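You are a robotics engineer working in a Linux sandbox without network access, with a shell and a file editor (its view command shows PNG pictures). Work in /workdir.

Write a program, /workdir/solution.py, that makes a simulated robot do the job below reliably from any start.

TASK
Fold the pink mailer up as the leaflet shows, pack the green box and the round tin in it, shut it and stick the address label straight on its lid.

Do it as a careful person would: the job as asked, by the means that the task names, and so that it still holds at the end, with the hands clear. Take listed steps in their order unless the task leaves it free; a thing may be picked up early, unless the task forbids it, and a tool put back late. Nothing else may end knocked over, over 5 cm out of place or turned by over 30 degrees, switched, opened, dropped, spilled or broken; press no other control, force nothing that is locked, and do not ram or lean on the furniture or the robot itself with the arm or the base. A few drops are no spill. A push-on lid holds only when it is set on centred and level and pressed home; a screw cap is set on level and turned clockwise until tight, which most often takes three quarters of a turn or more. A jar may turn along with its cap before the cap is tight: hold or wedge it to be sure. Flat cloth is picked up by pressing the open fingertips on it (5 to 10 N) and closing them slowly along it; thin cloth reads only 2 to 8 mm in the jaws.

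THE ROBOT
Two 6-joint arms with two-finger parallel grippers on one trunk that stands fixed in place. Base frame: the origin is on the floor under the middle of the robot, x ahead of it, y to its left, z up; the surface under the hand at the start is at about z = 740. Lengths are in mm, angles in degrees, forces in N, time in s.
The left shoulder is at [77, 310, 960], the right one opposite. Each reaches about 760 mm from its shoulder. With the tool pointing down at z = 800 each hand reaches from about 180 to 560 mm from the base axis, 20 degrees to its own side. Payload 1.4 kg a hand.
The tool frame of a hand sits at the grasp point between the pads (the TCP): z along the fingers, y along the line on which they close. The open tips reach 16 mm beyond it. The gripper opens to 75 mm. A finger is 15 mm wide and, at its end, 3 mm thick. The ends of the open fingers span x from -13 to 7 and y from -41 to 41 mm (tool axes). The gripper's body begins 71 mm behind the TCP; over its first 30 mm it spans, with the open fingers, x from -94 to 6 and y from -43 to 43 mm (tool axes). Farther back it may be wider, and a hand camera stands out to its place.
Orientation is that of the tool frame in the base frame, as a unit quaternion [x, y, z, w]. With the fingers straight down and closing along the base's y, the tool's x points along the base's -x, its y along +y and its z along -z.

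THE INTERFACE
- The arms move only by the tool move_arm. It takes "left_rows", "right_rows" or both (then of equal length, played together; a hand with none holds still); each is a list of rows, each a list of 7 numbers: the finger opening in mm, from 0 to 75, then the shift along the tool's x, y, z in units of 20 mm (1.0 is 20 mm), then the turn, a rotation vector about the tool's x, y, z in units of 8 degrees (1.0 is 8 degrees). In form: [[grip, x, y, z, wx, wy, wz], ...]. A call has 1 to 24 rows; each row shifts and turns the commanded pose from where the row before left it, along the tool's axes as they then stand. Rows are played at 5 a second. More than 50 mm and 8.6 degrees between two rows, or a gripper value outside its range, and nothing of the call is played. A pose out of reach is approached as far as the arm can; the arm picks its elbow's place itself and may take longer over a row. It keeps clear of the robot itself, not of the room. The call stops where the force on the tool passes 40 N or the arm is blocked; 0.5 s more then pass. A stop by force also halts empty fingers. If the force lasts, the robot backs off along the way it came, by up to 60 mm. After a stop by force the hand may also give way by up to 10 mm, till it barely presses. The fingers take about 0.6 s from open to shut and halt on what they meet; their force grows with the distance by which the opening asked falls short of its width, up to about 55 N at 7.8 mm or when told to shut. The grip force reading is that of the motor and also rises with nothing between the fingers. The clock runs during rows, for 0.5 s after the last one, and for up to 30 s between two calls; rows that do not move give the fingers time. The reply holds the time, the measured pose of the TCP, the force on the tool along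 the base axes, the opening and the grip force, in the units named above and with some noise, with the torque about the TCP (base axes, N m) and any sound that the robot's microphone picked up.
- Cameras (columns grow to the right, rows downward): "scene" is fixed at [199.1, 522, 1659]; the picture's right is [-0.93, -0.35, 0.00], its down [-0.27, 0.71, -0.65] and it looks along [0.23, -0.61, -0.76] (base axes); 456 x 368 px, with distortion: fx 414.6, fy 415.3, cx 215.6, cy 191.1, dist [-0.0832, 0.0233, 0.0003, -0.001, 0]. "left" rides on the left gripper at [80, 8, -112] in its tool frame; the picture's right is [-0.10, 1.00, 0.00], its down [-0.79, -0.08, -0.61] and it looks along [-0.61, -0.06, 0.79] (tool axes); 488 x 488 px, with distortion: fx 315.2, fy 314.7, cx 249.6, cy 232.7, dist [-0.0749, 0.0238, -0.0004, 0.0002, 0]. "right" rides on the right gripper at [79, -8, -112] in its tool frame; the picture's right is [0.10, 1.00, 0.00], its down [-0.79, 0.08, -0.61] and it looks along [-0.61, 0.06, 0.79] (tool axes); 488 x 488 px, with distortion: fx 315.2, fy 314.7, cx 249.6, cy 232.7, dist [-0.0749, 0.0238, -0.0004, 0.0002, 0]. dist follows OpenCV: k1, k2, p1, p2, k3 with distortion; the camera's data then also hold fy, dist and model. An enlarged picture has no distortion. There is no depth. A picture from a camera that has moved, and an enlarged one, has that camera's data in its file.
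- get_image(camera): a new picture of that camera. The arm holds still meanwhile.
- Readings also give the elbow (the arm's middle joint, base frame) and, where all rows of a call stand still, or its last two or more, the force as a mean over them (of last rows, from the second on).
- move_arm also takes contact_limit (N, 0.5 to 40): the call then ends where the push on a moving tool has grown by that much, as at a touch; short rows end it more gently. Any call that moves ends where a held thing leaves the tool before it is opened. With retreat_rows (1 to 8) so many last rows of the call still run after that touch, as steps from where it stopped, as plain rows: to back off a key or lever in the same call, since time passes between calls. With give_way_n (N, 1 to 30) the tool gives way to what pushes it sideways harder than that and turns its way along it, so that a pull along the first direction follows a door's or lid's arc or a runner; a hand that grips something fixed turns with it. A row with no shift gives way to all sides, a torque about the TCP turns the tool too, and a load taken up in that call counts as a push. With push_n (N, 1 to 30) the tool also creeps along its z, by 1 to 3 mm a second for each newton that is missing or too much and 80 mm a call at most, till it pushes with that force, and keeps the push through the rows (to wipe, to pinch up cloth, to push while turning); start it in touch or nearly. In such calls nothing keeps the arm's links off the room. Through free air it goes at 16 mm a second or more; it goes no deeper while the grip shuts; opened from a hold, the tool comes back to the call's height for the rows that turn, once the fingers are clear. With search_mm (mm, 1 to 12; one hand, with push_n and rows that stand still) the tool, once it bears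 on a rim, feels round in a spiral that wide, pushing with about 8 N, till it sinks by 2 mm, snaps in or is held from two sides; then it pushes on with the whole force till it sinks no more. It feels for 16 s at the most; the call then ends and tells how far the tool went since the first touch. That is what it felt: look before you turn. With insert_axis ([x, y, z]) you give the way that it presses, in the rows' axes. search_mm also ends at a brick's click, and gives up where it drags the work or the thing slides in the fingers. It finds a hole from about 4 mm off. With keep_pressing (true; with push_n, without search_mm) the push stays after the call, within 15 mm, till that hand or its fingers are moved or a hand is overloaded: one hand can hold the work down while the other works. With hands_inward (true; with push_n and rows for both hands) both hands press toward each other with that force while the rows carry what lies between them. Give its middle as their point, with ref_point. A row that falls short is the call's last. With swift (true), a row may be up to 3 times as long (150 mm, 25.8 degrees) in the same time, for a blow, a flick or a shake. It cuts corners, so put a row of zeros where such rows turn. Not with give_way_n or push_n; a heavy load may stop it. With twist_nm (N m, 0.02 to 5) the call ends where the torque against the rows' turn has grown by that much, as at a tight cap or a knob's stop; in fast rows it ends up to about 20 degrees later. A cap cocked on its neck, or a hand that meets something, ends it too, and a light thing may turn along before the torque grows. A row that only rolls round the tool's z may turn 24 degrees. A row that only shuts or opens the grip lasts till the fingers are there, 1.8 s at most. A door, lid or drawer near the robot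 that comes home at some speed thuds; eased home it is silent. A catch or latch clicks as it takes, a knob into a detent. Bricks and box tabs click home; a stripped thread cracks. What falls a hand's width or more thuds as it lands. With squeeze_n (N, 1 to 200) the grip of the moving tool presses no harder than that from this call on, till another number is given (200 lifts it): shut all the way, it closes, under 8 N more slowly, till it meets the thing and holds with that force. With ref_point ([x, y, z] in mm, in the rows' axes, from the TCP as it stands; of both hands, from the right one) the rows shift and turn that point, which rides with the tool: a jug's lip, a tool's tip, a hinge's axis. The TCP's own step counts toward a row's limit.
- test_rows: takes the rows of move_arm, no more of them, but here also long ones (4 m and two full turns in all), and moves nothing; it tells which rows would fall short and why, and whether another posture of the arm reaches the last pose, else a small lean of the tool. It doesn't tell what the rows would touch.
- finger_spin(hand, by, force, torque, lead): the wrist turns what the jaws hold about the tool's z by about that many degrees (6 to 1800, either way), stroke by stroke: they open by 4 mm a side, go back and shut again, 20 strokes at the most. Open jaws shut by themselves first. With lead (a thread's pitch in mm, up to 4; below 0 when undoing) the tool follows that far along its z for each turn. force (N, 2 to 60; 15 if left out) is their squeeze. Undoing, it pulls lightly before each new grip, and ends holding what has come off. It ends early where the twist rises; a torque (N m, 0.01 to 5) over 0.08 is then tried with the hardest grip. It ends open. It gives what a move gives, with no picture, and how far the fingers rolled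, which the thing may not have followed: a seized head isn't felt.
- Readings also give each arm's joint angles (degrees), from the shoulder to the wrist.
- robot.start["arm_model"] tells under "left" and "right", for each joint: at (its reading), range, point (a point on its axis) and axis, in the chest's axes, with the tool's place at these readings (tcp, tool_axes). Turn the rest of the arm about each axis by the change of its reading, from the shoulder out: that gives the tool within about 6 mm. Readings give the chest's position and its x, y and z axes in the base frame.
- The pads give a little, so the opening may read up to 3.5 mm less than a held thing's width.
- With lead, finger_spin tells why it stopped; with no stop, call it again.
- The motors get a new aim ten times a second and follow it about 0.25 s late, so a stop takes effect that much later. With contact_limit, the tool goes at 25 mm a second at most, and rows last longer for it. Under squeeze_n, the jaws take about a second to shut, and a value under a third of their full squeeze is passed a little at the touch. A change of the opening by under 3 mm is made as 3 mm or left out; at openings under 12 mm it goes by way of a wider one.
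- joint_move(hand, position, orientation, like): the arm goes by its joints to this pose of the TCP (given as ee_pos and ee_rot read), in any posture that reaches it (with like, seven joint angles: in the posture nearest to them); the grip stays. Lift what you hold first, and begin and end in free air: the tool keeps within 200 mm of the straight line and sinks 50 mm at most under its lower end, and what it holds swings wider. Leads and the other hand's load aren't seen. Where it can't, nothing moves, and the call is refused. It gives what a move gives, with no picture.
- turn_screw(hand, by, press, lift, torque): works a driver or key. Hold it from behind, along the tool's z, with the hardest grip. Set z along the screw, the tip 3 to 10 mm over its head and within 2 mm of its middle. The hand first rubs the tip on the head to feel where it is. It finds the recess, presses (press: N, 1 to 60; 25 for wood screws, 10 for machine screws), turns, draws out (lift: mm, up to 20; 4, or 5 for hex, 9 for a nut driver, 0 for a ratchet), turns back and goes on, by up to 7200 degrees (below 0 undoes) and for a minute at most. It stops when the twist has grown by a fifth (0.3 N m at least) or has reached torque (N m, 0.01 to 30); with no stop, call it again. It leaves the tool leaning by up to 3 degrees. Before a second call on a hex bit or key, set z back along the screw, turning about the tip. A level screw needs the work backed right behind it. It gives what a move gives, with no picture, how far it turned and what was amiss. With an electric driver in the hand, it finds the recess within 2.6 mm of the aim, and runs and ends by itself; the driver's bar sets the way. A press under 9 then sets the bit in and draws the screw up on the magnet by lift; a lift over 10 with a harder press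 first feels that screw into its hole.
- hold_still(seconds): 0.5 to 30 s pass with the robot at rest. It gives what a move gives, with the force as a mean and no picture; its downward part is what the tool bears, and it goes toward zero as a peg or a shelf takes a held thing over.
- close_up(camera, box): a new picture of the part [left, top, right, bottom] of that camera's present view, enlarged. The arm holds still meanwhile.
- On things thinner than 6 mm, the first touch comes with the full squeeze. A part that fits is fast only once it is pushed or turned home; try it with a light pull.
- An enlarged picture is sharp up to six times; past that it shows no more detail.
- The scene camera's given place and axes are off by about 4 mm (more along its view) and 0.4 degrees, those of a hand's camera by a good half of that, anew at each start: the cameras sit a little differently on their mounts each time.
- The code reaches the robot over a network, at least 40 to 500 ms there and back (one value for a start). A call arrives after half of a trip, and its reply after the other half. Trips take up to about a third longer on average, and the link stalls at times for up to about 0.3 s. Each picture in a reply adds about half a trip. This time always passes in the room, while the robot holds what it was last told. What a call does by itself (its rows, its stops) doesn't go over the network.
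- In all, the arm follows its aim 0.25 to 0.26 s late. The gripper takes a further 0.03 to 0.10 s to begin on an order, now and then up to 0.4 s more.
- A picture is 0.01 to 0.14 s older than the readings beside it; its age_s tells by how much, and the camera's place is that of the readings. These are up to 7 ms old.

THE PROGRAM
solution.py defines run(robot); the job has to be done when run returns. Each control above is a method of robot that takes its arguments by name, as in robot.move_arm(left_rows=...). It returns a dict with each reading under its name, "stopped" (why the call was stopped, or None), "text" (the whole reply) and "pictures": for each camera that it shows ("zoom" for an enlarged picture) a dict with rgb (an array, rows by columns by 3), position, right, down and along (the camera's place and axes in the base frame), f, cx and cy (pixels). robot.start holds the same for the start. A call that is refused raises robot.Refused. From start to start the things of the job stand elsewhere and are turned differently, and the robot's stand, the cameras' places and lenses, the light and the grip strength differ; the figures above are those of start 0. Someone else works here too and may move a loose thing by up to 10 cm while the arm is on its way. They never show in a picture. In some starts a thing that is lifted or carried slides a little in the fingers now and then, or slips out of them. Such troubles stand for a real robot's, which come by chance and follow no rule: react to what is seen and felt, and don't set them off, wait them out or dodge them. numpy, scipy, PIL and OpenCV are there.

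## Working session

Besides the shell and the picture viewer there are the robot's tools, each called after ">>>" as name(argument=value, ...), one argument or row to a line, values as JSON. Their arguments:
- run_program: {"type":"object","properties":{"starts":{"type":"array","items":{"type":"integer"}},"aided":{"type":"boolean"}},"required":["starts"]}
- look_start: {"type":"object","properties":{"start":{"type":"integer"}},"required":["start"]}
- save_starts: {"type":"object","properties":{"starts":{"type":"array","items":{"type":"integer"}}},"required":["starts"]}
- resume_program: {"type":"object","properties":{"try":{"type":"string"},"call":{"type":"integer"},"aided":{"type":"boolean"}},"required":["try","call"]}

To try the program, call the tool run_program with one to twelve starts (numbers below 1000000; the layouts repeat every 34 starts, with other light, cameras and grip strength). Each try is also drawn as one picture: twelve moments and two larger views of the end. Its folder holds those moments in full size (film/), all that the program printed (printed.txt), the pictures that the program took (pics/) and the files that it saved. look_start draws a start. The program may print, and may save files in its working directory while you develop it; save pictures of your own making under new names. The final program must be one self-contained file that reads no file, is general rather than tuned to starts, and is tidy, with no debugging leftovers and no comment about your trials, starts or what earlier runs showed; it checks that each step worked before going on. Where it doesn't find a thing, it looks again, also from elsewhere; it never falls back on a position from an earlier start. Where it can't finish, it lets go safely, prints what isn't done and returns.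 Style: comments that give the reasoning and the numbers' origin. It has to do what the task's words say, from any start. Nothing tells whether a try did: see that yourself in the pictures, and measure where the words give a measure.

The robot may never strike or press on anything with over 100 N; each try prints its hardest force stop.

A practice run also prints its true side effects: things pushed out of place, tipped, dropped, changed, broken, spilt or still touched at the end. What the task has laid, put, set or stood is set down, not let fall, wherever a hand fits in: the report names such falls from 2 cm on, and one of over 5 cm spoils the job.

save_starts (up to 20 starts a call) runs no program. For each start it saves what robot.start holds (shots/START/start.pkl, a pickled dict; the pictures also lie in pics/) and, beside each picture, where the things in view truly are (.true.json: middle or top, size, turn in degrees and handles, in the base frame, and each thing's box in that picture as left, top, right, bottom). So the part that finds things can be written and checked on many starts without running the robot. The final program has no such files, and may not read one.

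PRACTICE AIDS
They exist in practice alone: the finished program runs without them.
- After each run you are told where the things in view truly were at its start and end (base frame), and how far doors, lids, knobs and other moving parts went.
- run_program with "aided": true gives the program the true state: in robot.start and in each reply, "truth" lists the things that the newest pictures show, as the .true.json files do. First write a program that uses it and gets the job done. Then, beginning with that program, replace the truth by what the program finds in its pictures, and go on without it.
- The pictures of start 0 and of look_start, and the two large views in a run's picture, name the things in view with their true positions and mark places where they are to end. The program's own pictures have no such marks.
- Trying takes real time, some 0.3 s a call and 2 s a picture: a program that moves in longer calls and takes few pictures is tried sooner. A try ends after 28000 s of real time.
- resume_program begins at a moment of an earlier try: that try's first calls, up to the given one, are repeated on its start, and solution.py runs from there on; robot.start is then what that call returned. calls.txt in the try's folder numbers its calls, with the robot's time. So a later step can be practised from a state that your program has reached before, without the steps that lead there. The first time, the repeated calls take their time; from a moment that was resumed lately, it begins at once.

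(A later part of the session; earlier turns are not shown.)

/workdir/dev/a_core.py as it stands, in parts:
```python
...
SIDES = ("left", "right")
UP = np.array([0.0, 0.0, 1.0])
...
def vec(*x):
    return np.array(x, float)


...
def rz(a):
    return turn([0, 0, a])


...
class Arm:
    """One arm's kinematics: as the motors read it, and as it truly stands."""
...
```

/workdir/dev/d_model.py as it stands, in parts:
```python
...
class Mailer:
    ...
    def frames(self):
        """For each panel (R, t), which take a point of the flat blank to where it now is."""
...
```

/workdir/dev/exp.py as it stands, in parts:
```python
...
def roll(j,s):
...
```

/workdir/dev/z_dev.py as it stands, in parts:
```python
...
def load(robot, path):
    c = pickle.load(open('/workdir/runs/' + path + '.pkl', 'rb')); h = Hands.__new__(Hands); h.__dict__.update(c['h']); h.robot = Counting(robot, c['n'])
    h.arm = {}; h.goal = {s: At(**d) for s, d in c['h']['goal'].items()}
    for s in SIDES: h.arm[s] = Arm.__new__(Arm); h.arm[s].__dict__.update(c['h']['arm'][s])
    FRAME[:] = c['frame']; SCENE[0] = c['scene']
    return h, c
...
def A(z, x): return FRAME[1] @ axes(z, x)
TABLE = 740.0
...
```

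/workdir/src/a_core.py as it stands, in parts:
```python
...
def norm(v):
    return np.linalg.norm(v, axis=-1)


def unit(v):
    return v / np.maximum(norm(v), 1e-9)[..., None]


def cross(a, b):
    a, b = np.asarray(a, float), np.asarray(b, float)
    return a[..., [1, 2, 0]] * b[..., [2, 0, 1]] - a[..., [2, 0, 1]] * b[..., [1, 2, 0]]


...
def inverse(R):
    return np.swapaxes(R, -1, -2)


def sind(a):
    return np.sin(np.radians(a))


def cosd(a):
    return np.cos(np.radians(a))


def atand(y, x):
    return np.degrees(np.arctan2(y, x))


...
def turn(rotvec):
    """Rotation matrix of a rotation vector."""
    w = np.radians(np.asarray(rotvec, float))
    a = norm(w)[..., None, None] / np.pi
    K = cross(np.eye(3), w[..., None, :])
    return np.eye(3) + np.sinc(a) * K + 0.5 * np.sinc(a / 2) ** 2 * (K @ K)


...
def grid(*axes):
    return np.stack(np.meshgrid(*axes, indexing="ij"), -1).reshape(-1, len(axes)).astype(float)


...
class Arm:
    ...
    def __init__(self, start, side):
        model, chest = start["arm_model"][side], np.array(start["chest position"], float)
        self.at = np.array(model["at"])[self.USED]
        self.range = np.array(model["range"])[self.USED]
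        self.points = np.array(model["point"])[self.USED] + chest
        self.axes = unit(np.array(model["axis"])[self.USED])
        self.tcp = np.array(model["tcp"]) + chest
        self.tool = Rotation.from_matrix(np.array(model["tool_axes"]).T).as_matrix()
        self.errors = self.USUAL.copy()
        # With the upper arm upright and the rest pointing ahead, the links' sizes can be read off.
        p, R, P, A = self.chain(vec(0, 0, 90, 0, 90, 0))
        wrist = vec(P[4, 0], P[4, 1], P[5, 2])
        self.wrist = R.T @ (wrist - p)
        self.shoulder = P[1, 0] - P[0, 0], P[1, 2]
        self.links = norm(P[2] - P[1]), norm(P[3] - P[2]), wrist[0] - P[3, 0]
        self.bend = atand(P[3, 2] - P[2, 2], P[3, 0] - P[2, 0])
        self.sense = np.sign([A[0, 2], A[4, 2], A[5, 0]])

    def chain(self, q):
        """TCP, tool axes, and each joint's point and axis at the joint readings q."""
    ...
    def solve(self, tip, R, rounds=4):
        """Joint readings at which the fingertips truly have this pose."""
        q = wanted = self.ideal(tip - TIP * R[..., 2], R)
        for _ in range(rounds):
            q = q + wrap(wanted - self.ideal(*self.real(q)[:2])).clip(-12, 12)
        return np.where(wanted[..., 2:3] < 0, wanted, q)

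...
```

```bash
cd /workdir && cat > src/b_shape.py <<'E'


def hand_spheres(opening):
    """The gripper as spheres (x, y, z, radius) in tool axes, from its given size and its outline."""
    out = []
    for z, back, thick in ((12, -7, 3), (4, -14, 4), (-6, -23, 5.5), (-18, -33, 8), (-30, -44, 12),
                           (-43, -58, 17), (-57, -90, 23)):
        r = max(thick / 2, 2.5)
        for x in np.linspace(6 - r, back + r, int((6 - back) / max(1.6 * r, 9)) + 1):
            out += [(x, s * (opening + thick) / 2, z, r) for s in (-1, 1)]
    out += [(x, y, -77, 11) for x in np.linspace(-84, -4, 5) for y in np.linspace(-33, 33, 4)]
    out += [(-44, 0, z, 30) for z in (-105, -130, -155, -180)] + [(-84, 0, -97, 15)]
    out += [(x, 0, -122, 7) for x in (0, 15, 30, 45, 60)] + [(88, 0, -120, 17)]
    return np.array(out, float)


SHUT, SPREADING = hand_spheres(0), hand_spheres(1) - hand_spheres(0)


def hand_at(p, R, opening):
    spheres = SHUT + np.multiply.outer(opening, SPREADING)
    centres = spheres[..., :3] @ inverse(R) + p[..., None, :]
    return np.concatenate([centres, np.broadcast_to(SHUT[:, 3:], centres.shape[:-1] + (1,))], -1)


def links_at(p, R, P, A):
    """Spheres of the wrist's motors and the forearm, from what Arm.chain gives."""
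    elbow, knuckle, axis = P[..., 2, :], P[..., 3, :], A[..., 3, :]
    wrist = p + R @ vec(-44, 0, -167)
    out, ridge = unit(P[..., 4, :] - wrist), unit(cross(knuckle - elbow, axis))
    spheres = [(wrist + out * d, 34) for d in (50, 68)] + [(knuckle + axis * d, 34) for d in (-12, 12)]
    spheres += [((wrist + out * 55) * (1 - f) + (knuckle + out * 25) * f, 26) for f in (0.5, 0.9)]
    spheres += [((elbow + ridge * 45) * (1 - f) + knuckle * f, 36) for f in np.linspace(0.1, 0.85, 6)]
    return np.stack([np.concatenate([c, np.full(c.shape[:-1] + (1,), r)], -1) for c, r in spheres], -2)


def arm_at(chain, opening):
    return np.concatenate([hand_at(chain[0], chain[1], opening), links_at(*chain)], -2)


def sphere_gap(a, b):
    return (norm(a[..., :, None, :3] - b[:, :3]) - a[..., :, None, 3] - b[:, 3]).min((-1, -2))


def corner_gap(beyond, spheres):
    """Least gap of spheres whose middles lie so far beyond each face of a square-edged body."""
    return (norm(np.maximum(beyond, 0)) + np.minimum(beyond.max(-1), 0) - spheres[..., 3]).min(-1)


def stand_gap(spheres):
    """Gap to the robot's own stand: solid for x < 155 and z < 852, as test_rows reports it."""
    return corner_gap(spheres[..., [0, 2]] - [155, 852], spheres)


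class Block:
    """A level box: its middle, the bearing of its first side, and its size."""

    def __init__(self, centre, yaw, size):
        self.centre, self.yaw, self.size = np.array(centre, float), yaw, np.array(size, float)

    def at(self, *offset):
        return self.centre + rz(self.yaw) @ offset

    def gap(self, spheres):
        return corner_gap(np.abs((spheres[..., :3] - self.centre) @ rz(self.yaw)) - self.size / 2, spheres)
E
cat > src/c_model.py <<'E'


# ---------------------------------------------------------------------------- the mailer
# Its own axes: u runs towards the lid, v to the left, z up, from the table under the base's middle.

CARD = 2.8  # thickness of the board


class Panel:
    """A convex piece of the flat blank, hinged to its parent along a line through `hinge`."""

    def __init__(self, parent, hinge, out, outline):
        self.parent, self.hinge, self.out = parent, vec(*hinge, CARD / 2), vec(*out, 0)
        self.axis = cross(self.out, UP)
        corners = np.c_[outline, np.full(len(outline), CARD / 2)]
        if cross(corners, np.roll(corners, -1, 0))[:, 2].sum() < 0:
            corners = corners[::-1]
        sides = np.roll(corners, -1, 0) - corners
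        self.corners, self.normals = corners, unit(cross(sides, UP))
        self.offsets = (corners * self.normals).sum(1)
        steps = [(k, (np.arange(n) + 0.5) / n) for k, n in enumerate(np.round(norm(sides) / 6).astype(int)) if n]
        self.rim = np.vstack([corners[k] + np.outer(f, sides[k]) for k, f in steps])
        self.rim_normals = np.vstack([np.tile(self.normals[k], (len(f), 1)) for k, f in steps])
        face = grid(np.arange(-108, 270, 18), np.arange(-207, 210, 18), [CARD / 2])
        self.face = face[self.beside(face) < -2]

    def beside(self, points):
        """How far points of the flat blank lie outside this panel."""
        return (points @ self.normals.T - self.offsets).max(-1)


def blank():
    """The panels, measured on pictures of the flat blank."""
    def both(half):
        return half + [(u, -v) for u, v in half[::-1]]

    rounding = [(250 + 18.5 * cosd(a), 54 + 18.5 * sind(a)) for a in np.linspace(90, 0, 5)]
    panels = {
        "base": Panel(None, (0, 0), (1, 0), both([(-54, 88.3), (54, 88.3)])),
        "front": Panel("base", (-54, 0), (-1, 0), both([(-111.5, 85.3), (-54, 85.3)])),
        "back": Panel("base", (54, 0), (1, 0), both([(54, 85.3), (111.8, 85.3)])),
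        "lid": Panel("back", (112, 0), (1, 0), both([(112, 77.5), (216, 77.5)])),
        "tuck": Panel("lid", (216, 0), (1, 0), both([(216, 72.5)] + rounding)),
    }
    ear = [(57, 85.3), (57, 131), (61, 135), (94.5, 135), (108.5, 110.3), (110.3, 85.3)]
    wing = [(114, 77.5), (119, 92), (126, 102), (136, 110.5), (159, 126), (193, 126), (209, 77.5)]
    for side, s in SIGN.items():
        for name, parent, crease, outline in (
                ("front ear", "front", 85, [(-u, v) for u, v in ear]),
                ("back ear", "back", 85, ear),
                ("wing", "lid", 77, wing),
                ("outer", "base", 88.3, [(-55.5, 88.3), (-55.5, 146.3), (55.5, 146.3), (55.5, 88.3)]),
                ("top", side + " outer", 146.3, [(-51.2, 146.3), (-51, 153.1), (51, 153.1), (51.2, 146.3)]),
                ("inner", side + " top", 153.1, [(-51, 153.1), (-48.4, 209.4), (48.4, 209.4), (51, 153.1)])):
            panels[f"{side} {name}"] = Panel(parent, (0, s * crease), (0, s), [(u, s * v) for u, v in outline])
    for name, panel in panels.items():
        # A rim point is on a cut edge unless the panel's parent or child goes on from there.
        kin = [p for n, p in panels.items() if n == panel.parent or p.parent == name]
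        panel.cut = np.min([p.beside(panel.rim + panel.rim_normals) for p in kin], 0) > 0
        panel.line = [name] + (panels[panel.parent].line if panel.parent else [])
    return panels


PANELS = blank()


class Mailer:
    """Where the mailer's base lies, and how far each crease is folded (degrees from flat)."""

    def __init__(self, origin, R, folds=None):
        self.origin, self.R = np.array(origin, float), R
        self.folds = {name: 0.0 for name in PANELS} | (folds or {})
        self.yaw = atand(R[1, 0], R[0, 0])
        # For each panel (R, t), which take a point of the flat blank to where it now is.
        self.frames = {}
        creases = turn([panel.axis * self.folds[name] for name, panel in PANELS.items()])
        for (name, panel), crease in zip(PANELS.items(), creases):
            Q, t = self.frames.get(panel.parent, (R, self.origin))
            self.frames[name] = Q @ crease, t + (Q - Q @ crease) @ panel.hinge

    def folded(self, folds):
        return Mailer(self.origin, self.R, self.folds | folds)

    def placed(self, x, y, yaw):
        return Mailer((x, y, TABLE), rz(yaw), self.folds)

    @property
    def place(self):
        return vec(*self.origin[:2], self.yaw)

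    def at(self, *point):
        return self.origin + self.R @ point

    def points(self, kind):
        """All the panels' rim or face points."""
        return np.vstack([getattr(PANELS[name], kind) @ R.T + t for name, (R, t) in self.frames.items()])

    def gap(self, spheres):
        gaps = []
        for name, (R, t) in self.frames.items():
            p = (spheres[..., :3] - t) @ R
            gaps.append(np.hypot(np.maximum(PANELS[name].beside(p), 0), p[..., 2] - CARD / 2) - spheres[..., 3])
        return np.min(gaps, 0).min(-1) - CARD / 2

    def hits(self, eye, points):
        """For each panel and point: how far before the point the ray from the eye meets the panel
        (below 0: behind the point; NaN: it misses)."""
        out = []
        for name, (R, t) in self.frames.items():
            start, way = (eye - t) @ R, (points - eye) @ R
            share = (CARD / 2 + np.sign(start[2]) * CARD / 2 - start[2]) / (way[:, 2] + 1e-9)
            inside = (PANELS[name].beside(start + share[:, None] * way) < 0) & (share > 0)
            out.append(np.where(inside, (1 - share) * norm(way), np.nan))
        return np.array(out)

    def edges(self, eye):
        """Where pink ends, seen from the eye: along the silhouette, and on both sides of a cut edge,
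        whose flutes are cream. Gives points, ways out of the pink, and each one's panel number."""
        rim, out, face, cut, owner = (np.concatenate(part) for part in zip(*[
            (p.rim @ R.T + t, p.rim_normals @ R.T, np.tile(R[:, 2], (len(p.rim), 1)), p.cut, np.full(len(p.rim), k))
            for k, (p, (R, t)) in enumerate(zip(PANELS.values(), self.frames.values()))]))
        sight = unit(eye - rim)
        facing = (face * sight).sum(1)
        near = rim + face * np.sign(facing)[:, None] * CARD / 2
        far = 2 * rim - near
        across = unit(cross(cross(face, out), sight))
        across *= np.sign((across * out).sum(1))[:, None]
        others = np.arange(len(PANELS))[:, None] != owner
        shown = ~((self.hits(eye, near) > 2) & others).any(0) & (np.abs(facing) > 0.2)
        cream = cut & ((out * sight).sum(1) > 0.45)
        beyond = np.where(others, self.hits(eye, np.where(cream[:, None], far, near) + 2.5 * across), np.nan)
        backed, covered = np.isfinite(beyond).any(0), (beyond > -2.5).any(0)
        first, second = shown & (cream | ~backed) & ~covered, shown & cream & backed & ~covered
        return (np.vstack([near[first], far[second]]), np.vstack([across[first], -across[second]]),
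                np.r_[owner[first], owner[second]])
E
cat > src/d_see.py <<'E'


# ---------------------------------------------------------------------------- seeing

def sample(image, pixels, outside=0.0):
    return map_coordinates(image, np.moveaxis(pixels[..., ::-1], -1, 0), order=1, cval=outside)


class View:
    """A picture, the place of its camera, and the robot's spheres that may hide things in it."""

    def __init__(self, picture, robot):
        self.rgb = np.asarray(picture["rgb"])
        self.eye = np.array(picture["position"], float)
        self.R = Rotation.from_matrix(np.array([picture[k] for k in ("right", "down", "along")]).T).as_matrix()
        self.focal = vec(picture["f"], picture.get("fy", picture["f"]))
        self.middle = vec(picture["cx"], picture["cy"])
        self.dist = np.array(picture.get("dist", np.zeros(5)), float)
        self.robot = robot
        # Red plus blue over green tells the board from the table, the wall and white paper
        # in any light: it reads 0.19 to 0.35 on the board and under 0.06 on those.
        r, g, b = cv2.split(cv2.GaussianBlur(self.rgb.astype(np.float32), (0, 0), 0.7))
        self.tint = r + b - 2 * g
        self.pink = (self.tint > 0.115 * (r + g)) & (r - g > 16) & (b > 0.8 * g)
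        self.border = None

    def project(self, points):
        d = (points - self.eye) @ self.R
        xy = (d[..., :2] / np.maximum(d[..., 2:], 1e-3)).clip(-1.5, 1.5)
        k1, k2, p1, p2, _ = self.dist
        r2 = (xy ** 2).sum(-1, keepdims=True)
        xy = xy * (1 + k1 * r2 + k2 * r2 ** 2 + 2 * (xy @ [p2, p1])[..., None]) + r2 * [p2, p1]
        return xy * self.focal + self.middle

    def onto(self, pixels, z):
        """The points at height z that these pixels show."""
        xy = cv2.undistortPoints(((pixels - self.middle) / self.focal).reshape(-1, 1, 2), np.eye(3), self.dist)
        rays = np.c_[xy[:, 0], np.ones(len(xy))] @ self.R.T
        return self.eye + rays * (z - self.eye[2]) / np.minimum(rays[:, 2:], -1e-3)

    def within(self, pixels):
        return ((pixels > 3) & (pixels < np.array(self.rgb.shape[1::-1]) - 4)).all(-1)

    def sees(self, points, margin=5):
        """Which points are in the picture, and not behind the robot or within margin of its outline."""
        rays, centres = points - self.eye, self.robot[:, :3] - self.eye
        along = unit(rays) @ centres.T
        near = (centres ** 2).sum(1) - along ** 2 < (self.robot[:, 3] + margin * np.minimum(along / 200, 1)) ** 2
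        return self.within(self.project(points)) & ~(near & (along > 25) & (along < norm(rays)[:, None] + 5)).any(1)

    def contour(self):
        """The border of the pink, to a part of a pixel: points and ways out of it."""
        if self.border is None:
            mask = self.pink.astype(np.uint8)
            pixels = np.argwhere(mask > cv2.erode(mask, cv2.getStructuringElement(cv2.MORPH_CROSS, (3, 3))))[:, ::-1]
            soft = cv2.GaussianBlur(mask.astype(np.float32), (0, 0), 1.3)
            ways = -unit(np.stack([cv2.Sobel(soft, -1, *d)[pixels[:, 1], pixels[:, 0]] for d in ((1, 0), (0, 1))], -1))
            steps = np.arange(-2.5, 3.6, 0.5)
            profile = sample(self.tint, pixels[:, None] + steps[:, None] * ways[:, None])
            fall = profile[:, :-2] - profile[:, 2:]
            weight = np.maximum(fall - 0.5 * fall.max(1, keepdims=True), 1e-6)
            points = pixels + (weight @ steps[1:-1] / weight.sum(1))[:, None] * ways
            self.border = np.vstack([points, [-1e3, -1e3]]), np.vstack([ways, [1, 0]])
        return self.border


def search(views, mailer, places):
    """Of these places (x, y, yaw), the one where the most of the mailer falls on pink."""
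    local = (mailer.points("face") - mailer.origin) @ mailer.R
    points = local @ inverse(rz(places[:, 2])) + np.c_[places[:, :2], np.full(len(places), mailer.origin[2])][:, None]
    score = np.zeros(len(places))
    for view in views:
        # A miss counts double, unless the robot may be in the way there.
        value = np.where(view.pink, 1, -2).astype(np.int8)
        hidden = np.zeros(value.shape, np.uint8)
        for pixel, depth, radius in zip(view.project(view.robot[:, :3]), (view.robot[:, :3] - view.eye) @ view.R[:, 2], view.robot[:, 3]):
            if depth > 25:
                cv2.circle(hidden, pixel.astype(int).tolist(), int(view.focal[0] * (radius + 4) / depth), 1, -1)
        value = np.pad(np.where((hidden > 0) & ~view.pink, 0, value), 1)
        pixels = (view.project(points) + 1.5).clip(0, np.array(value.shape[::-1]) - 1).astype(int)
        score += value[pixels[..., 1], pixels[..., 0]].sum(1)
    return mailer.placed(*places[score.argmax()])


def around(place, reach, step, swing, turn_step):
    shifts = np.arange(-reach, reach + 0.1, step)
    return place + grid(shifts, shifts, np.arange(-swing, swing + 0.1, turn_step))


def fit(views, guess, loose=None, free=(8, 8, 0.3, 0.1, 0.1, 4), gates=(12, 9, 6, 4, 3, 2, 1.5)):
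    """Moves the model until its edges lie on those in the pictures. `free` is how far the guess may
    be off (shift, then turn, along x, y, z), `loose` the same for named creases; edges are matched
    within the gates (mm). The result has `support`, the share of its visible edges that was found,
    `found`, their number, and `doubt`, the covariance of the pose and those creases."""
    loose = loose or {}
    prior = 1 / np.r_[free, list(loose.values())] ** 2
    moves = np.array([[name in panel.line for name in loose] for panel in PANELS.values()]).reshape(len(PANELS), -1)
    x, mailer = np.zeros(len(prior)), guess
    for gate in gates:
        normal, pull, misses = np.diag(prior), -prior * x, []
        for view in views:
            points, ways, owner = mailer.edges(view.eye)
            keep = view.sees(points)
            points, ways, owner = points[keep], ways[keep], owner[keep]
            pixels = view.project(points)
            step = view.project(points + ways) - pixels
            scale, (border, border_ways) = norm(step), view.contour()
            # Nearest in place and direction: a quarter turn counts like twice the gate.
            weight = 1.4 * gate * (np.median(scale) if len(scale) else 1)
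            far, nearest = cKDTree(np.c_[border, weight * border_ways]).query(np.c_[pixels, weight * unit(step)])
            slope = np.stack([((view.project(points + d) - pixels) * border_ways[nearest]).sum(1) for d in np.eye(3)], -1)
            slope = np.maximum((slope * ways).sum(1), 0.3 * scale)
            miss = ((border[nearest] - pixels) * border_ways[nearest]).sum(1) / slope
            miss = np.where(far < 1.6 * gate * scale + 1.5, miss, 99)
            columns = [ways, np.radians(cross(points - mailer.origin, ways))]
            for k, name in enumerate(loose):
                R, t = mailer.frames[name]
                lever = cross(points - R @ PANELS[name].hinge - t, ways) @ (R @ PANELS[name].axis)
                columns.append(np.radians(lever * moves[owner, k])[:, None])
            J = np.hstack(columns)
            trust = np.maximum(1 - (miss / (1.6 * gate)) ** 2, 0) ** 2 / (0.7 + gate / 4) ** 2
            normal, pull = normal + (J.T * trust) @ J, pull + J.T @ (trust * miss)
            misses.append(miss)
        x = x + np.linalg.solve(normal, pull)
        mailer = Mailer(guess.origin + x[:3], turn(x[3:6]) @ guess.R,
                        guess.folds | {name: guess.folds[name] + d for name, d in zip(loose, x[6:])})
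    misses = np.abs(np.concatenate(misses))
    mailer.found = (misses < 1.6).sum()
    mailer.support, mailer.doubt = mailer.found / max(len(misses), 1), np.linalg.inv(normal)
    return mailer
E
cat > tmp/load.py <<'E'
import glob,pickle,time,json,sys
for _f in sorted(glob.glob('/workdir/src/[a-y]_*.py')): exec(compile(open(_f).read(),_f,'exec'))
np.set_printoptions(precision=2,suppress=True,linewidth=220)
def truth0(n):
    T={}
    for cc in ['scene','left','right']:
        for t in json.load(open(f'/workdir/shots/{n%34}/pics/000_{cc}.true.json'))['things']: T[t['name']]=t
    return T
def draw(view,m,size=None):
    im=view.rgb[...,::-1].copy(); S=2; im=cv2.resize(im,None,fx=S,fy=S,interpolation=cv2.INTER_CUBIC)
    for p in view.contour()[0]: 
        x,y=np.round((p+.5)*S-.5).astype(int)
        if 0<=y<im.shape[0] and 0<=x<im.shape[1]: im[y,x]=(0,255,255)
    if m is not None:
        P,W,_=m.edges(view.eye); k=view.sees(P)
        for p,kk in zip(view.project(P),k): cv2.circle(im,np.round((p+.5)*S-.5).astype(int).tolist(),2,(0,160,0) if kk else (255,0,0),-1)
    return im if size is None else cv2.resize(im,(size,size*im.shape[0]//im.shape[1]),interpolation=cv2.INTER_AREA)
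def sheet(ims,cols,out='/workdir/tmp/a.png'):
    H=max(i.shape[0] for i in ims); W=max(i.shape[1] for i in ims)
    ims=[cv2.copyMakeBorder(i,0,H-i.shape[0],0,W-i.shape[1],0) for i in ims]; ims+=[ims[0]*0]*(-len(ims)%cols)
    cv2.imwrite(out,np.vstack([np.hstack(ims[i:i+cols]) for i in range(0,len(ims),cols)]))
def label(im,t): cv2.putText(im,str(t),(4,18),0,.6,(0,0,0),4); cv2.putText(im,str(t),(4,18),0,.6,(0,255,255),1); return im
E
cat > tmp/e.py <<'E'
exec(open('tmp/load.py').read())
ims=[]
for n in range(34):
    st=pickle.load(open(f'shots/{n}/start.pkl','rb')); arms={s:Arm(st,s) for s in SIDES}
    S=np.vstack([arm_at(arms[s].chain(np.array(st[s+'_joint angles'])[Arm.USED]),75) for s in SIDES])
    v=View(st['pictures']['scene'],S); t=time.time()
    m=search([v],Mailer((0,0,TABLE),np.eye(3)),grid(np.arange(180,500,20),np.arange(-240,260,20),np.arange(-50,51,10)))
    m=search([v],m,around(m.place,18,6,9,3)); t1=time.time()-t
    f=fit([v],m); T=truth0(n)['pink mailer']; tr=np.r_[T['centre'][:2],T['yaw']+90]
    print(n,m.place-tr,f.place-tr,f.found,'%.2f'%f.support,'%.2f %.2f'%(t1,time.time()-t-t1))
    if n in (0,1,7,11,20,22): ims.append(draw(v,f,640))
sheet(ims,3)
E
python3 tmp/e.py
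```

```text
0 [-3. 10.  1.] [-5.63 10.25  0.49] 235 0.84 0.21 0.05
1 [  7. -16.   1.] [  4.72 -13.97   0.17] 98 0.36 0.12 0.05
2 [ 2. -3. -2.] [ 2.2  -4.71 -0.54] 164 0.79 0.12 0.04
3 [ 0.  1. -2.] [ 0.21  1.68 -0.37] 159 0.77 0.11 0.04
4 [-5. 10. -1.] [-9.27  2.52  0.6 ] 128 0.77 0.11 0.04
5 [-4. -1.  1.] [-3.41 -5.11  0.35] 238 0.85 0.11 0.04
6 [-1. -9.  2.] [-1.72 -1.53  0.17] 189 0.83 0.11 0.04
7 [12.  5. -1.] [-4.66  3.27 -0.07] 158 0.59 0.11 0.04
8 [-1. -5.  1.] [-2.56 -3.61  0.22] 211 0.80 0.11 0.04
9 [11. 16. -1.] [ 4.21 12.27 -0.27] 205 0.73 0.12 0.04
10 [2. 8. 1.] [4.94 4.18 0.02] 156 0.64 0.12 0.05
11 [60. -2.  9.] [61.64  1.52  9.26] 29 0.12 0.12 0.04
12 [ 7. 22. -3.] [-0.25  6.74 -0.15] 123 0.53 0.12 0.04
13 [-1. -2. -1.] [-1.55 -4.   -0.49] 212 0.78 0.15 0.04
14 [ 5. -1.  2.] [-4.15  2.46 -0.04] 125 0.71 0.12 0.04
15 [  8. -11.  -1.] [ 3.33 -6.03  0.27] 176 0.80 0.11 0.04
16 [-7. -7. -2.] [ -7.57 -14.58  -0.06] 215 0.78 0.11 0.04
17 [7. 0. 0.] [ 6.62 -5.31  0.08] 206 0.86 0.11 0.04
18 [-1.  1.  0.] [-0.41  1.9  -0.4 ] 215 0.84 0.11 0.04
19 [ 49. -34.  -1.] [ 52.71 -32.13   0.35] 6 0.03 0.12 0.04
20 [15. 15. -0.] [ 6.6  16.76 -0.03] 122 0.49 0.12 0.04
21 [-3. -4. -1.] [-2.96 -4.83 -0.46] 188 0.76 0.12 0.05
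22 [ 57.  67. -39.] [ 50.3   67.37 -37.83] 17 0.07 0.14 0.04
23 [1. 9. 1.] [ 1.14 12.39 -0.46] 185 0.88 0.12 0.04
24 [ 46. -48.   6.] [ 41.16 -48.69   4.7 ] 34 0.21 0.13 0.04
25 [-5. -2.  1.] [-5.32 -2.11 -0.83] 208 0.83 0.11 0.04
26 [11. -6.  2.] [ 0.73  0.99 -0.14] 175 0.88 0.12 0.04
27 [ 17. -14.   4.] [-4.1   2.38  0.54] 91 0.51 0.12 0.04
28 [14. -4.  2.] [0.82 2.7  0.45] 140 0.70 0.12 0.04
29 [ 3. 14. -1.] [0.4  9.32 0.23] 202 0.82 0.11 0.04
30 [10.  3.  1.] [8.18 3.66 0.17] 204 0.75 0.11 0.04
31 [ 50. -49.  11.] [ 51.69 -59.6   13.26] 13 0.07 0.11 0.04
32 [-3.  2.  0.] [-3.04 -0.96  0.38] 225 0.80 0.12 0.04
33 [ 6. -8. -1.] [ 4.52 -7.08 -0.02] 203 0.83 0.12 0.04
```

View /workdir/tmp/a.png

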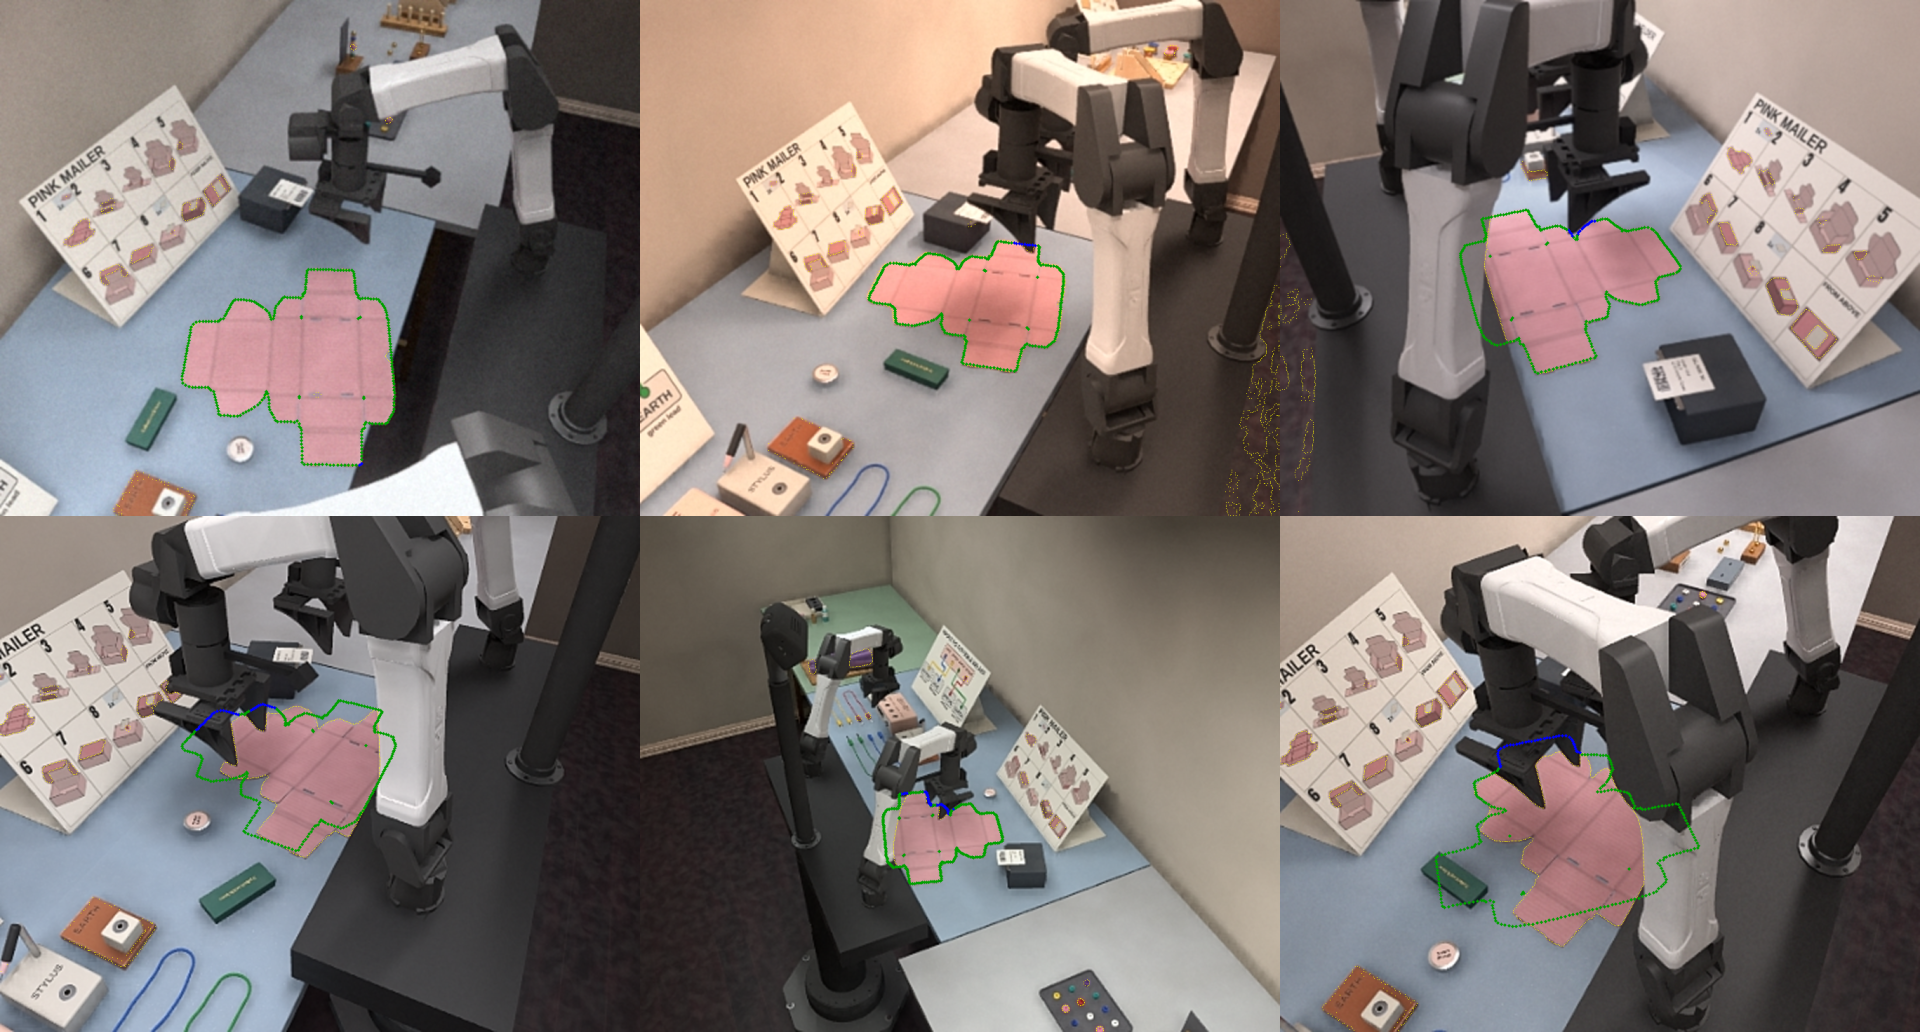

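```bash
cd /workdir && ls && wc -l src/* dev/*.py tmp/lib.py && cat src/a_core.py
```

```text
__pycache__
dev
dry.sh
last.sh
mk.sh
old
pics
runs
shots
solution.py
src
start0
tmp
  183 src/a_core.py
   65 src/b_shape.py
  135 src/c_model.py
  130 src/d_see.py
  135 dev/a_core.py
  108 dev/b_move.py
   37 dev/base0.py
   52 dev/c_shape.py
   78 dev/d_model.py
  209 dev/exp.py
   88 dev/h_fold.py
   28 dev/kin0.py
   24 dev/vis0.py
  213 dev/z_dev.py
  198 tmp/lib.py
 1683 total
import cv2
import numpy as np
from scipy.ndimage import distance_transform_edt, map_coordinates
from scipy.optimize import least_squares
from scipy.spatial import cKDTree
from scipy.spatial.transform import Rotation

SIDES = ("left", "right")
SIGN = {"left": 1, "right": -1}
OTHER = {"left": "right", "right": "left"}
UP = np.array([0.0, 0.0, 1.0])
TABLE = 740.0
TIP = 16.0  # the fingertips reach this far beyond the TCP


class Failed(Exception):
    """A step that cannot be finished; the text says why."""


# ---------------------------------------------------------------------------- geometry
# All of it works on single values and on stacks of them. Angles are in degrees.

def vec(*x):
    return np.array(x, float)


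def norm(v):
    return np.linalg.norm(v, axis=-1)


def unit(v):
    return v / np.maximum(norm(v), 1e-9)[..., None]


def cross(a, b):
    a, b = np.asarray(a, float), np.asarray(b, float)
    return a[..., [1, 2, 0]] * b[..., [2, 0, 1]] - a[..., [2, 0, 1]] * b[..., [1, 2, 0]]


def apply(R, v):
    return (R @ np.asarray(v, float)[..., None])[..., 0]


def inverse(R):
    return np.swapaxes(R, -1, -2)


def sind(a):
    return np.sin(np.radians(a))


def cosd(a):
    return np.cos(np.radians(a))


def atand(y, x):
    return np.degrees(np.arctan2(y, x))


def wrap(a, period=360):
    return (a + period / 2) % period - period / 2


def turn(rotvec):
    """Rotation matrix of a rotation vector."""
    w = np.radians(np.asarray(rotvec, float))
    a = norm(w)[..., None, None] / np.pi
    K = cross(np.eye(3), w[..., None, :])
    return np.eye(3) + np.sinc(a) * K + 0.5 * np.sinc(a / 2) ** 2 * (K @ K)


def turn_of(R):
    return Rotation.from_matrix(R).as_rotvec(degrees=True)


def rx(a):
    return turn(np.multiply.outer(a, [1, 0, 0]))


def ry(a):
    return turn(np.multiply.outer(a, [0, 1, 0]))


def rz(a):
    return turn(np.multiply.outer(a, UP))


def held(az, pitch=0.0, lean=0.0):
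    """A hand's orientation: fingers down with the camera's side facing the bearing az, then its top
    tipped by pitch towards that side, and the whole leant by lean towards az + 90."""
    return rz(az) @ rx(-lean) @ ry(pitch) @ np.diag([1.0, -1.0, -1.0])


def grid(*axes):
    return np.stack(np.meshgrid(*axes, indexing="ij"), -1).reshape(-1, len(axes)).astype(float)


# ---------------------------------------------------------------------------- the arms

class Arm:
    """One arm's kinematics: as the motors read it, and as it truly stands."""

    USED = [0, 1, 3, 4, 5, 6]  # the third of the seven listed joints does not move
    # The errors that calibration finds, with the spread expected of each: joint zeros (degrees),
    # sag (degrees per N m of gravity), play towards the side that gravity pulls to (degrees),
    # the mount's tilt and shift, and the camera's turn and shift on the gripper.
    SPREAD = np.r_[[1.5] * 3, [3.5] * 3, 0.01, 0.06, 0.1, 0.15, 0.15, 0.01, [0.03] * 3, [0.1] * 3,
                   0.4, 0.5, 0.1, [10.0] * 3, [0.25] * 3, [2.0] * 3]
    USUAL = np.r_[[0.0] * 6, 0.0, 0.03, 0.05, 0.25, 0.2, 0.0, [0.0] * 3, [0.1] * 3,
                  0.0, -0.7, 0.0, [0.0] * 9]
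    STIFFNESS = vec(80, 80, 80, 10, 10, 10)  # N m per radian, from the joints' lag under a push

    def __init__(self, start, side):
        model, chest = start["arm_model"][side], np.array(start["chest position"], float)
        self.at = np.array(model["at"])[self.USED]
        self.range = np.array(model["range"])[self.USED]
        self.points = np.array(model["point"])[self.USED] + chest
        self.axes = unit(np.array(model["axis"])[self.USED])
        self.tcp = np.array(model["tcp"]) + chest
        self.tool = Rotation.from_matrix(np.array(model["tool_axes"]).T).as_matrix()
        self.errors = self.USUAL.copy()
        # With the upper arm upright and the rest pointing ahead, the links' sizes can be read off.
        p, R, P, A = self.chain(vec(0, 0, 90, 0, 90, 0))
        wrist = vec(P[4, 0], P[4, 1], P[5, 2])
        self.wrist = R.T @ (wrist - p)
        self.shoulder = P[1, 0] - P[0, 0], P[1, 2]
        self.links = norm(P[2] - P[1]), norm(P[3] - P[2]), wrist[0] - P[3, 0]
        self.bend = atand(P[3, 2] - P[2, 2], P[3, 0] - P[2, 0])
        self.sense = np.sign([A[0, 2], A[4, 2], A[5, 0]])

    def chain(self, q):
        """TCP, tool axes, and each joint's point and axis at the joint readings q."""
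        steps = turn(self.axes * (q - self.at)[..., None])
        R, t, points, axes = np.eye(3), np.zeros(q.shape[:-1] + (3,)), [], []
        for k, (point, axis) in enumerate(zip(self.points, self.axes)):
            points.append(R @ point + t)
            R = R @ steps[..., k, :, :]
            axes.append(R @ axis)
            t = points[-1] - R @ point
        return R @ self.tcp + t, R @ self.tool, np.stack(points, -2), np.stack(axes, -2)

    def real(self, q, errors=None):
        """Like chain, with the calibrated errors. The links' masses are rough; calibration scales them."""
        e = self.errors if errors is None else errors
        p, R, P, A = self.chain(q)
        middles = np.concatenate([(P[..., :4, :] + P[..., 1:5, :]) / 2, P[..., 5:, :],
                                  (p + R @ vec(-38, 0, -100))[..., None, :]], -2)
        borne = np.triu(np.ones((6, 6))) * 9.81e-3 * vec(0, 1.3, 1.0, 0.45, 0.4, 0.7)
        load = (A * cross(borne @ middles - P * borne.sum(1)[:, None], -UP)).sum(-1)
        p, R, P, A = self.chain(q + e[:6] + e[6:12] * load + e[12:18] * np.tanh(load / 0.05))
        Q = turn(e[18:21])
        t = self.points[0] + e[21:24] - Q @ self.points[0]
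        return p @ Q.T + t, Q @ R, P @ Q.T + t, A @ Q.T

    def ideal(self, p, R):
        """Joint angles of the faultless arm, elbow up. A pose too far off gets an elbow angle below 0."""
        upper, fore, hand = self.links
        wrist = p + R @ self.wrist - self.points[0] * [1, 1, 0]
        bearing = atand(wrist[..., 1], wrist[..., 0])
        L = rz(-bearing) @ R
        pitch, yaw = atand(L[..., 0, 2], L[..., 2, 2]) % 360, np.degrees(np.arcsin(L[..., 1, 2].clip(-1, 1)))
        x = apply(rz(-yaw) @ ry(90 - pitch), L[..., 0])
        out = norm(wrist[..., :2]) - hand * sind(pitch) - self.shoulder[0]
        up = wrist[..., 2] - hand * cosd(pitch) - self.shoulder[1]
        cosine = (out ** 2 + up ** 2 - upper ** 2 - fore ** 2) / (2 * upper * fore)
        elbow = np.degrees(np.arccos(cosine.clip(-1, 1)))
        lift = atand(out, up) - atand(fore * sind(elbow), upper + fore * cosd(elbow))
        elbow = elbow + self.bend
        return np.stack([self.sense[0] * bearing, lift, np.where(cosine < 1, elbow, -100 * cosine),
                         wrap(pitch - lift - elbow), 90 + self.sense[1] * yaw,
                         self.sense[2] * atand(x[..., 1], -x[..., 2])], -1)

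    def solve(self, tip, R, rounds=4):
        """Joint readings at which the fingertips truly have this pose."""
        q = wanted = self.ideal(tip - TIP * R[..., 2], R)
        for _ in range(rounds):
            q = q + wrap(wanted - self.ideal(*self.real(q)[:2])).clip(-12, 12)
        return np.where(wanted[..., 2:3] < 0, wanted, q)

    def margin(self, q):
        """Degrees left to the nearest joint stop; a nearly straight elbow counts as one."""
        stops = np.minimum(q - self.range[:, 0], self.range[:, 1] - q).min(-1)
        return np.minimum(stops, (q[..., 2] - self.bend - 12) / 2)
```

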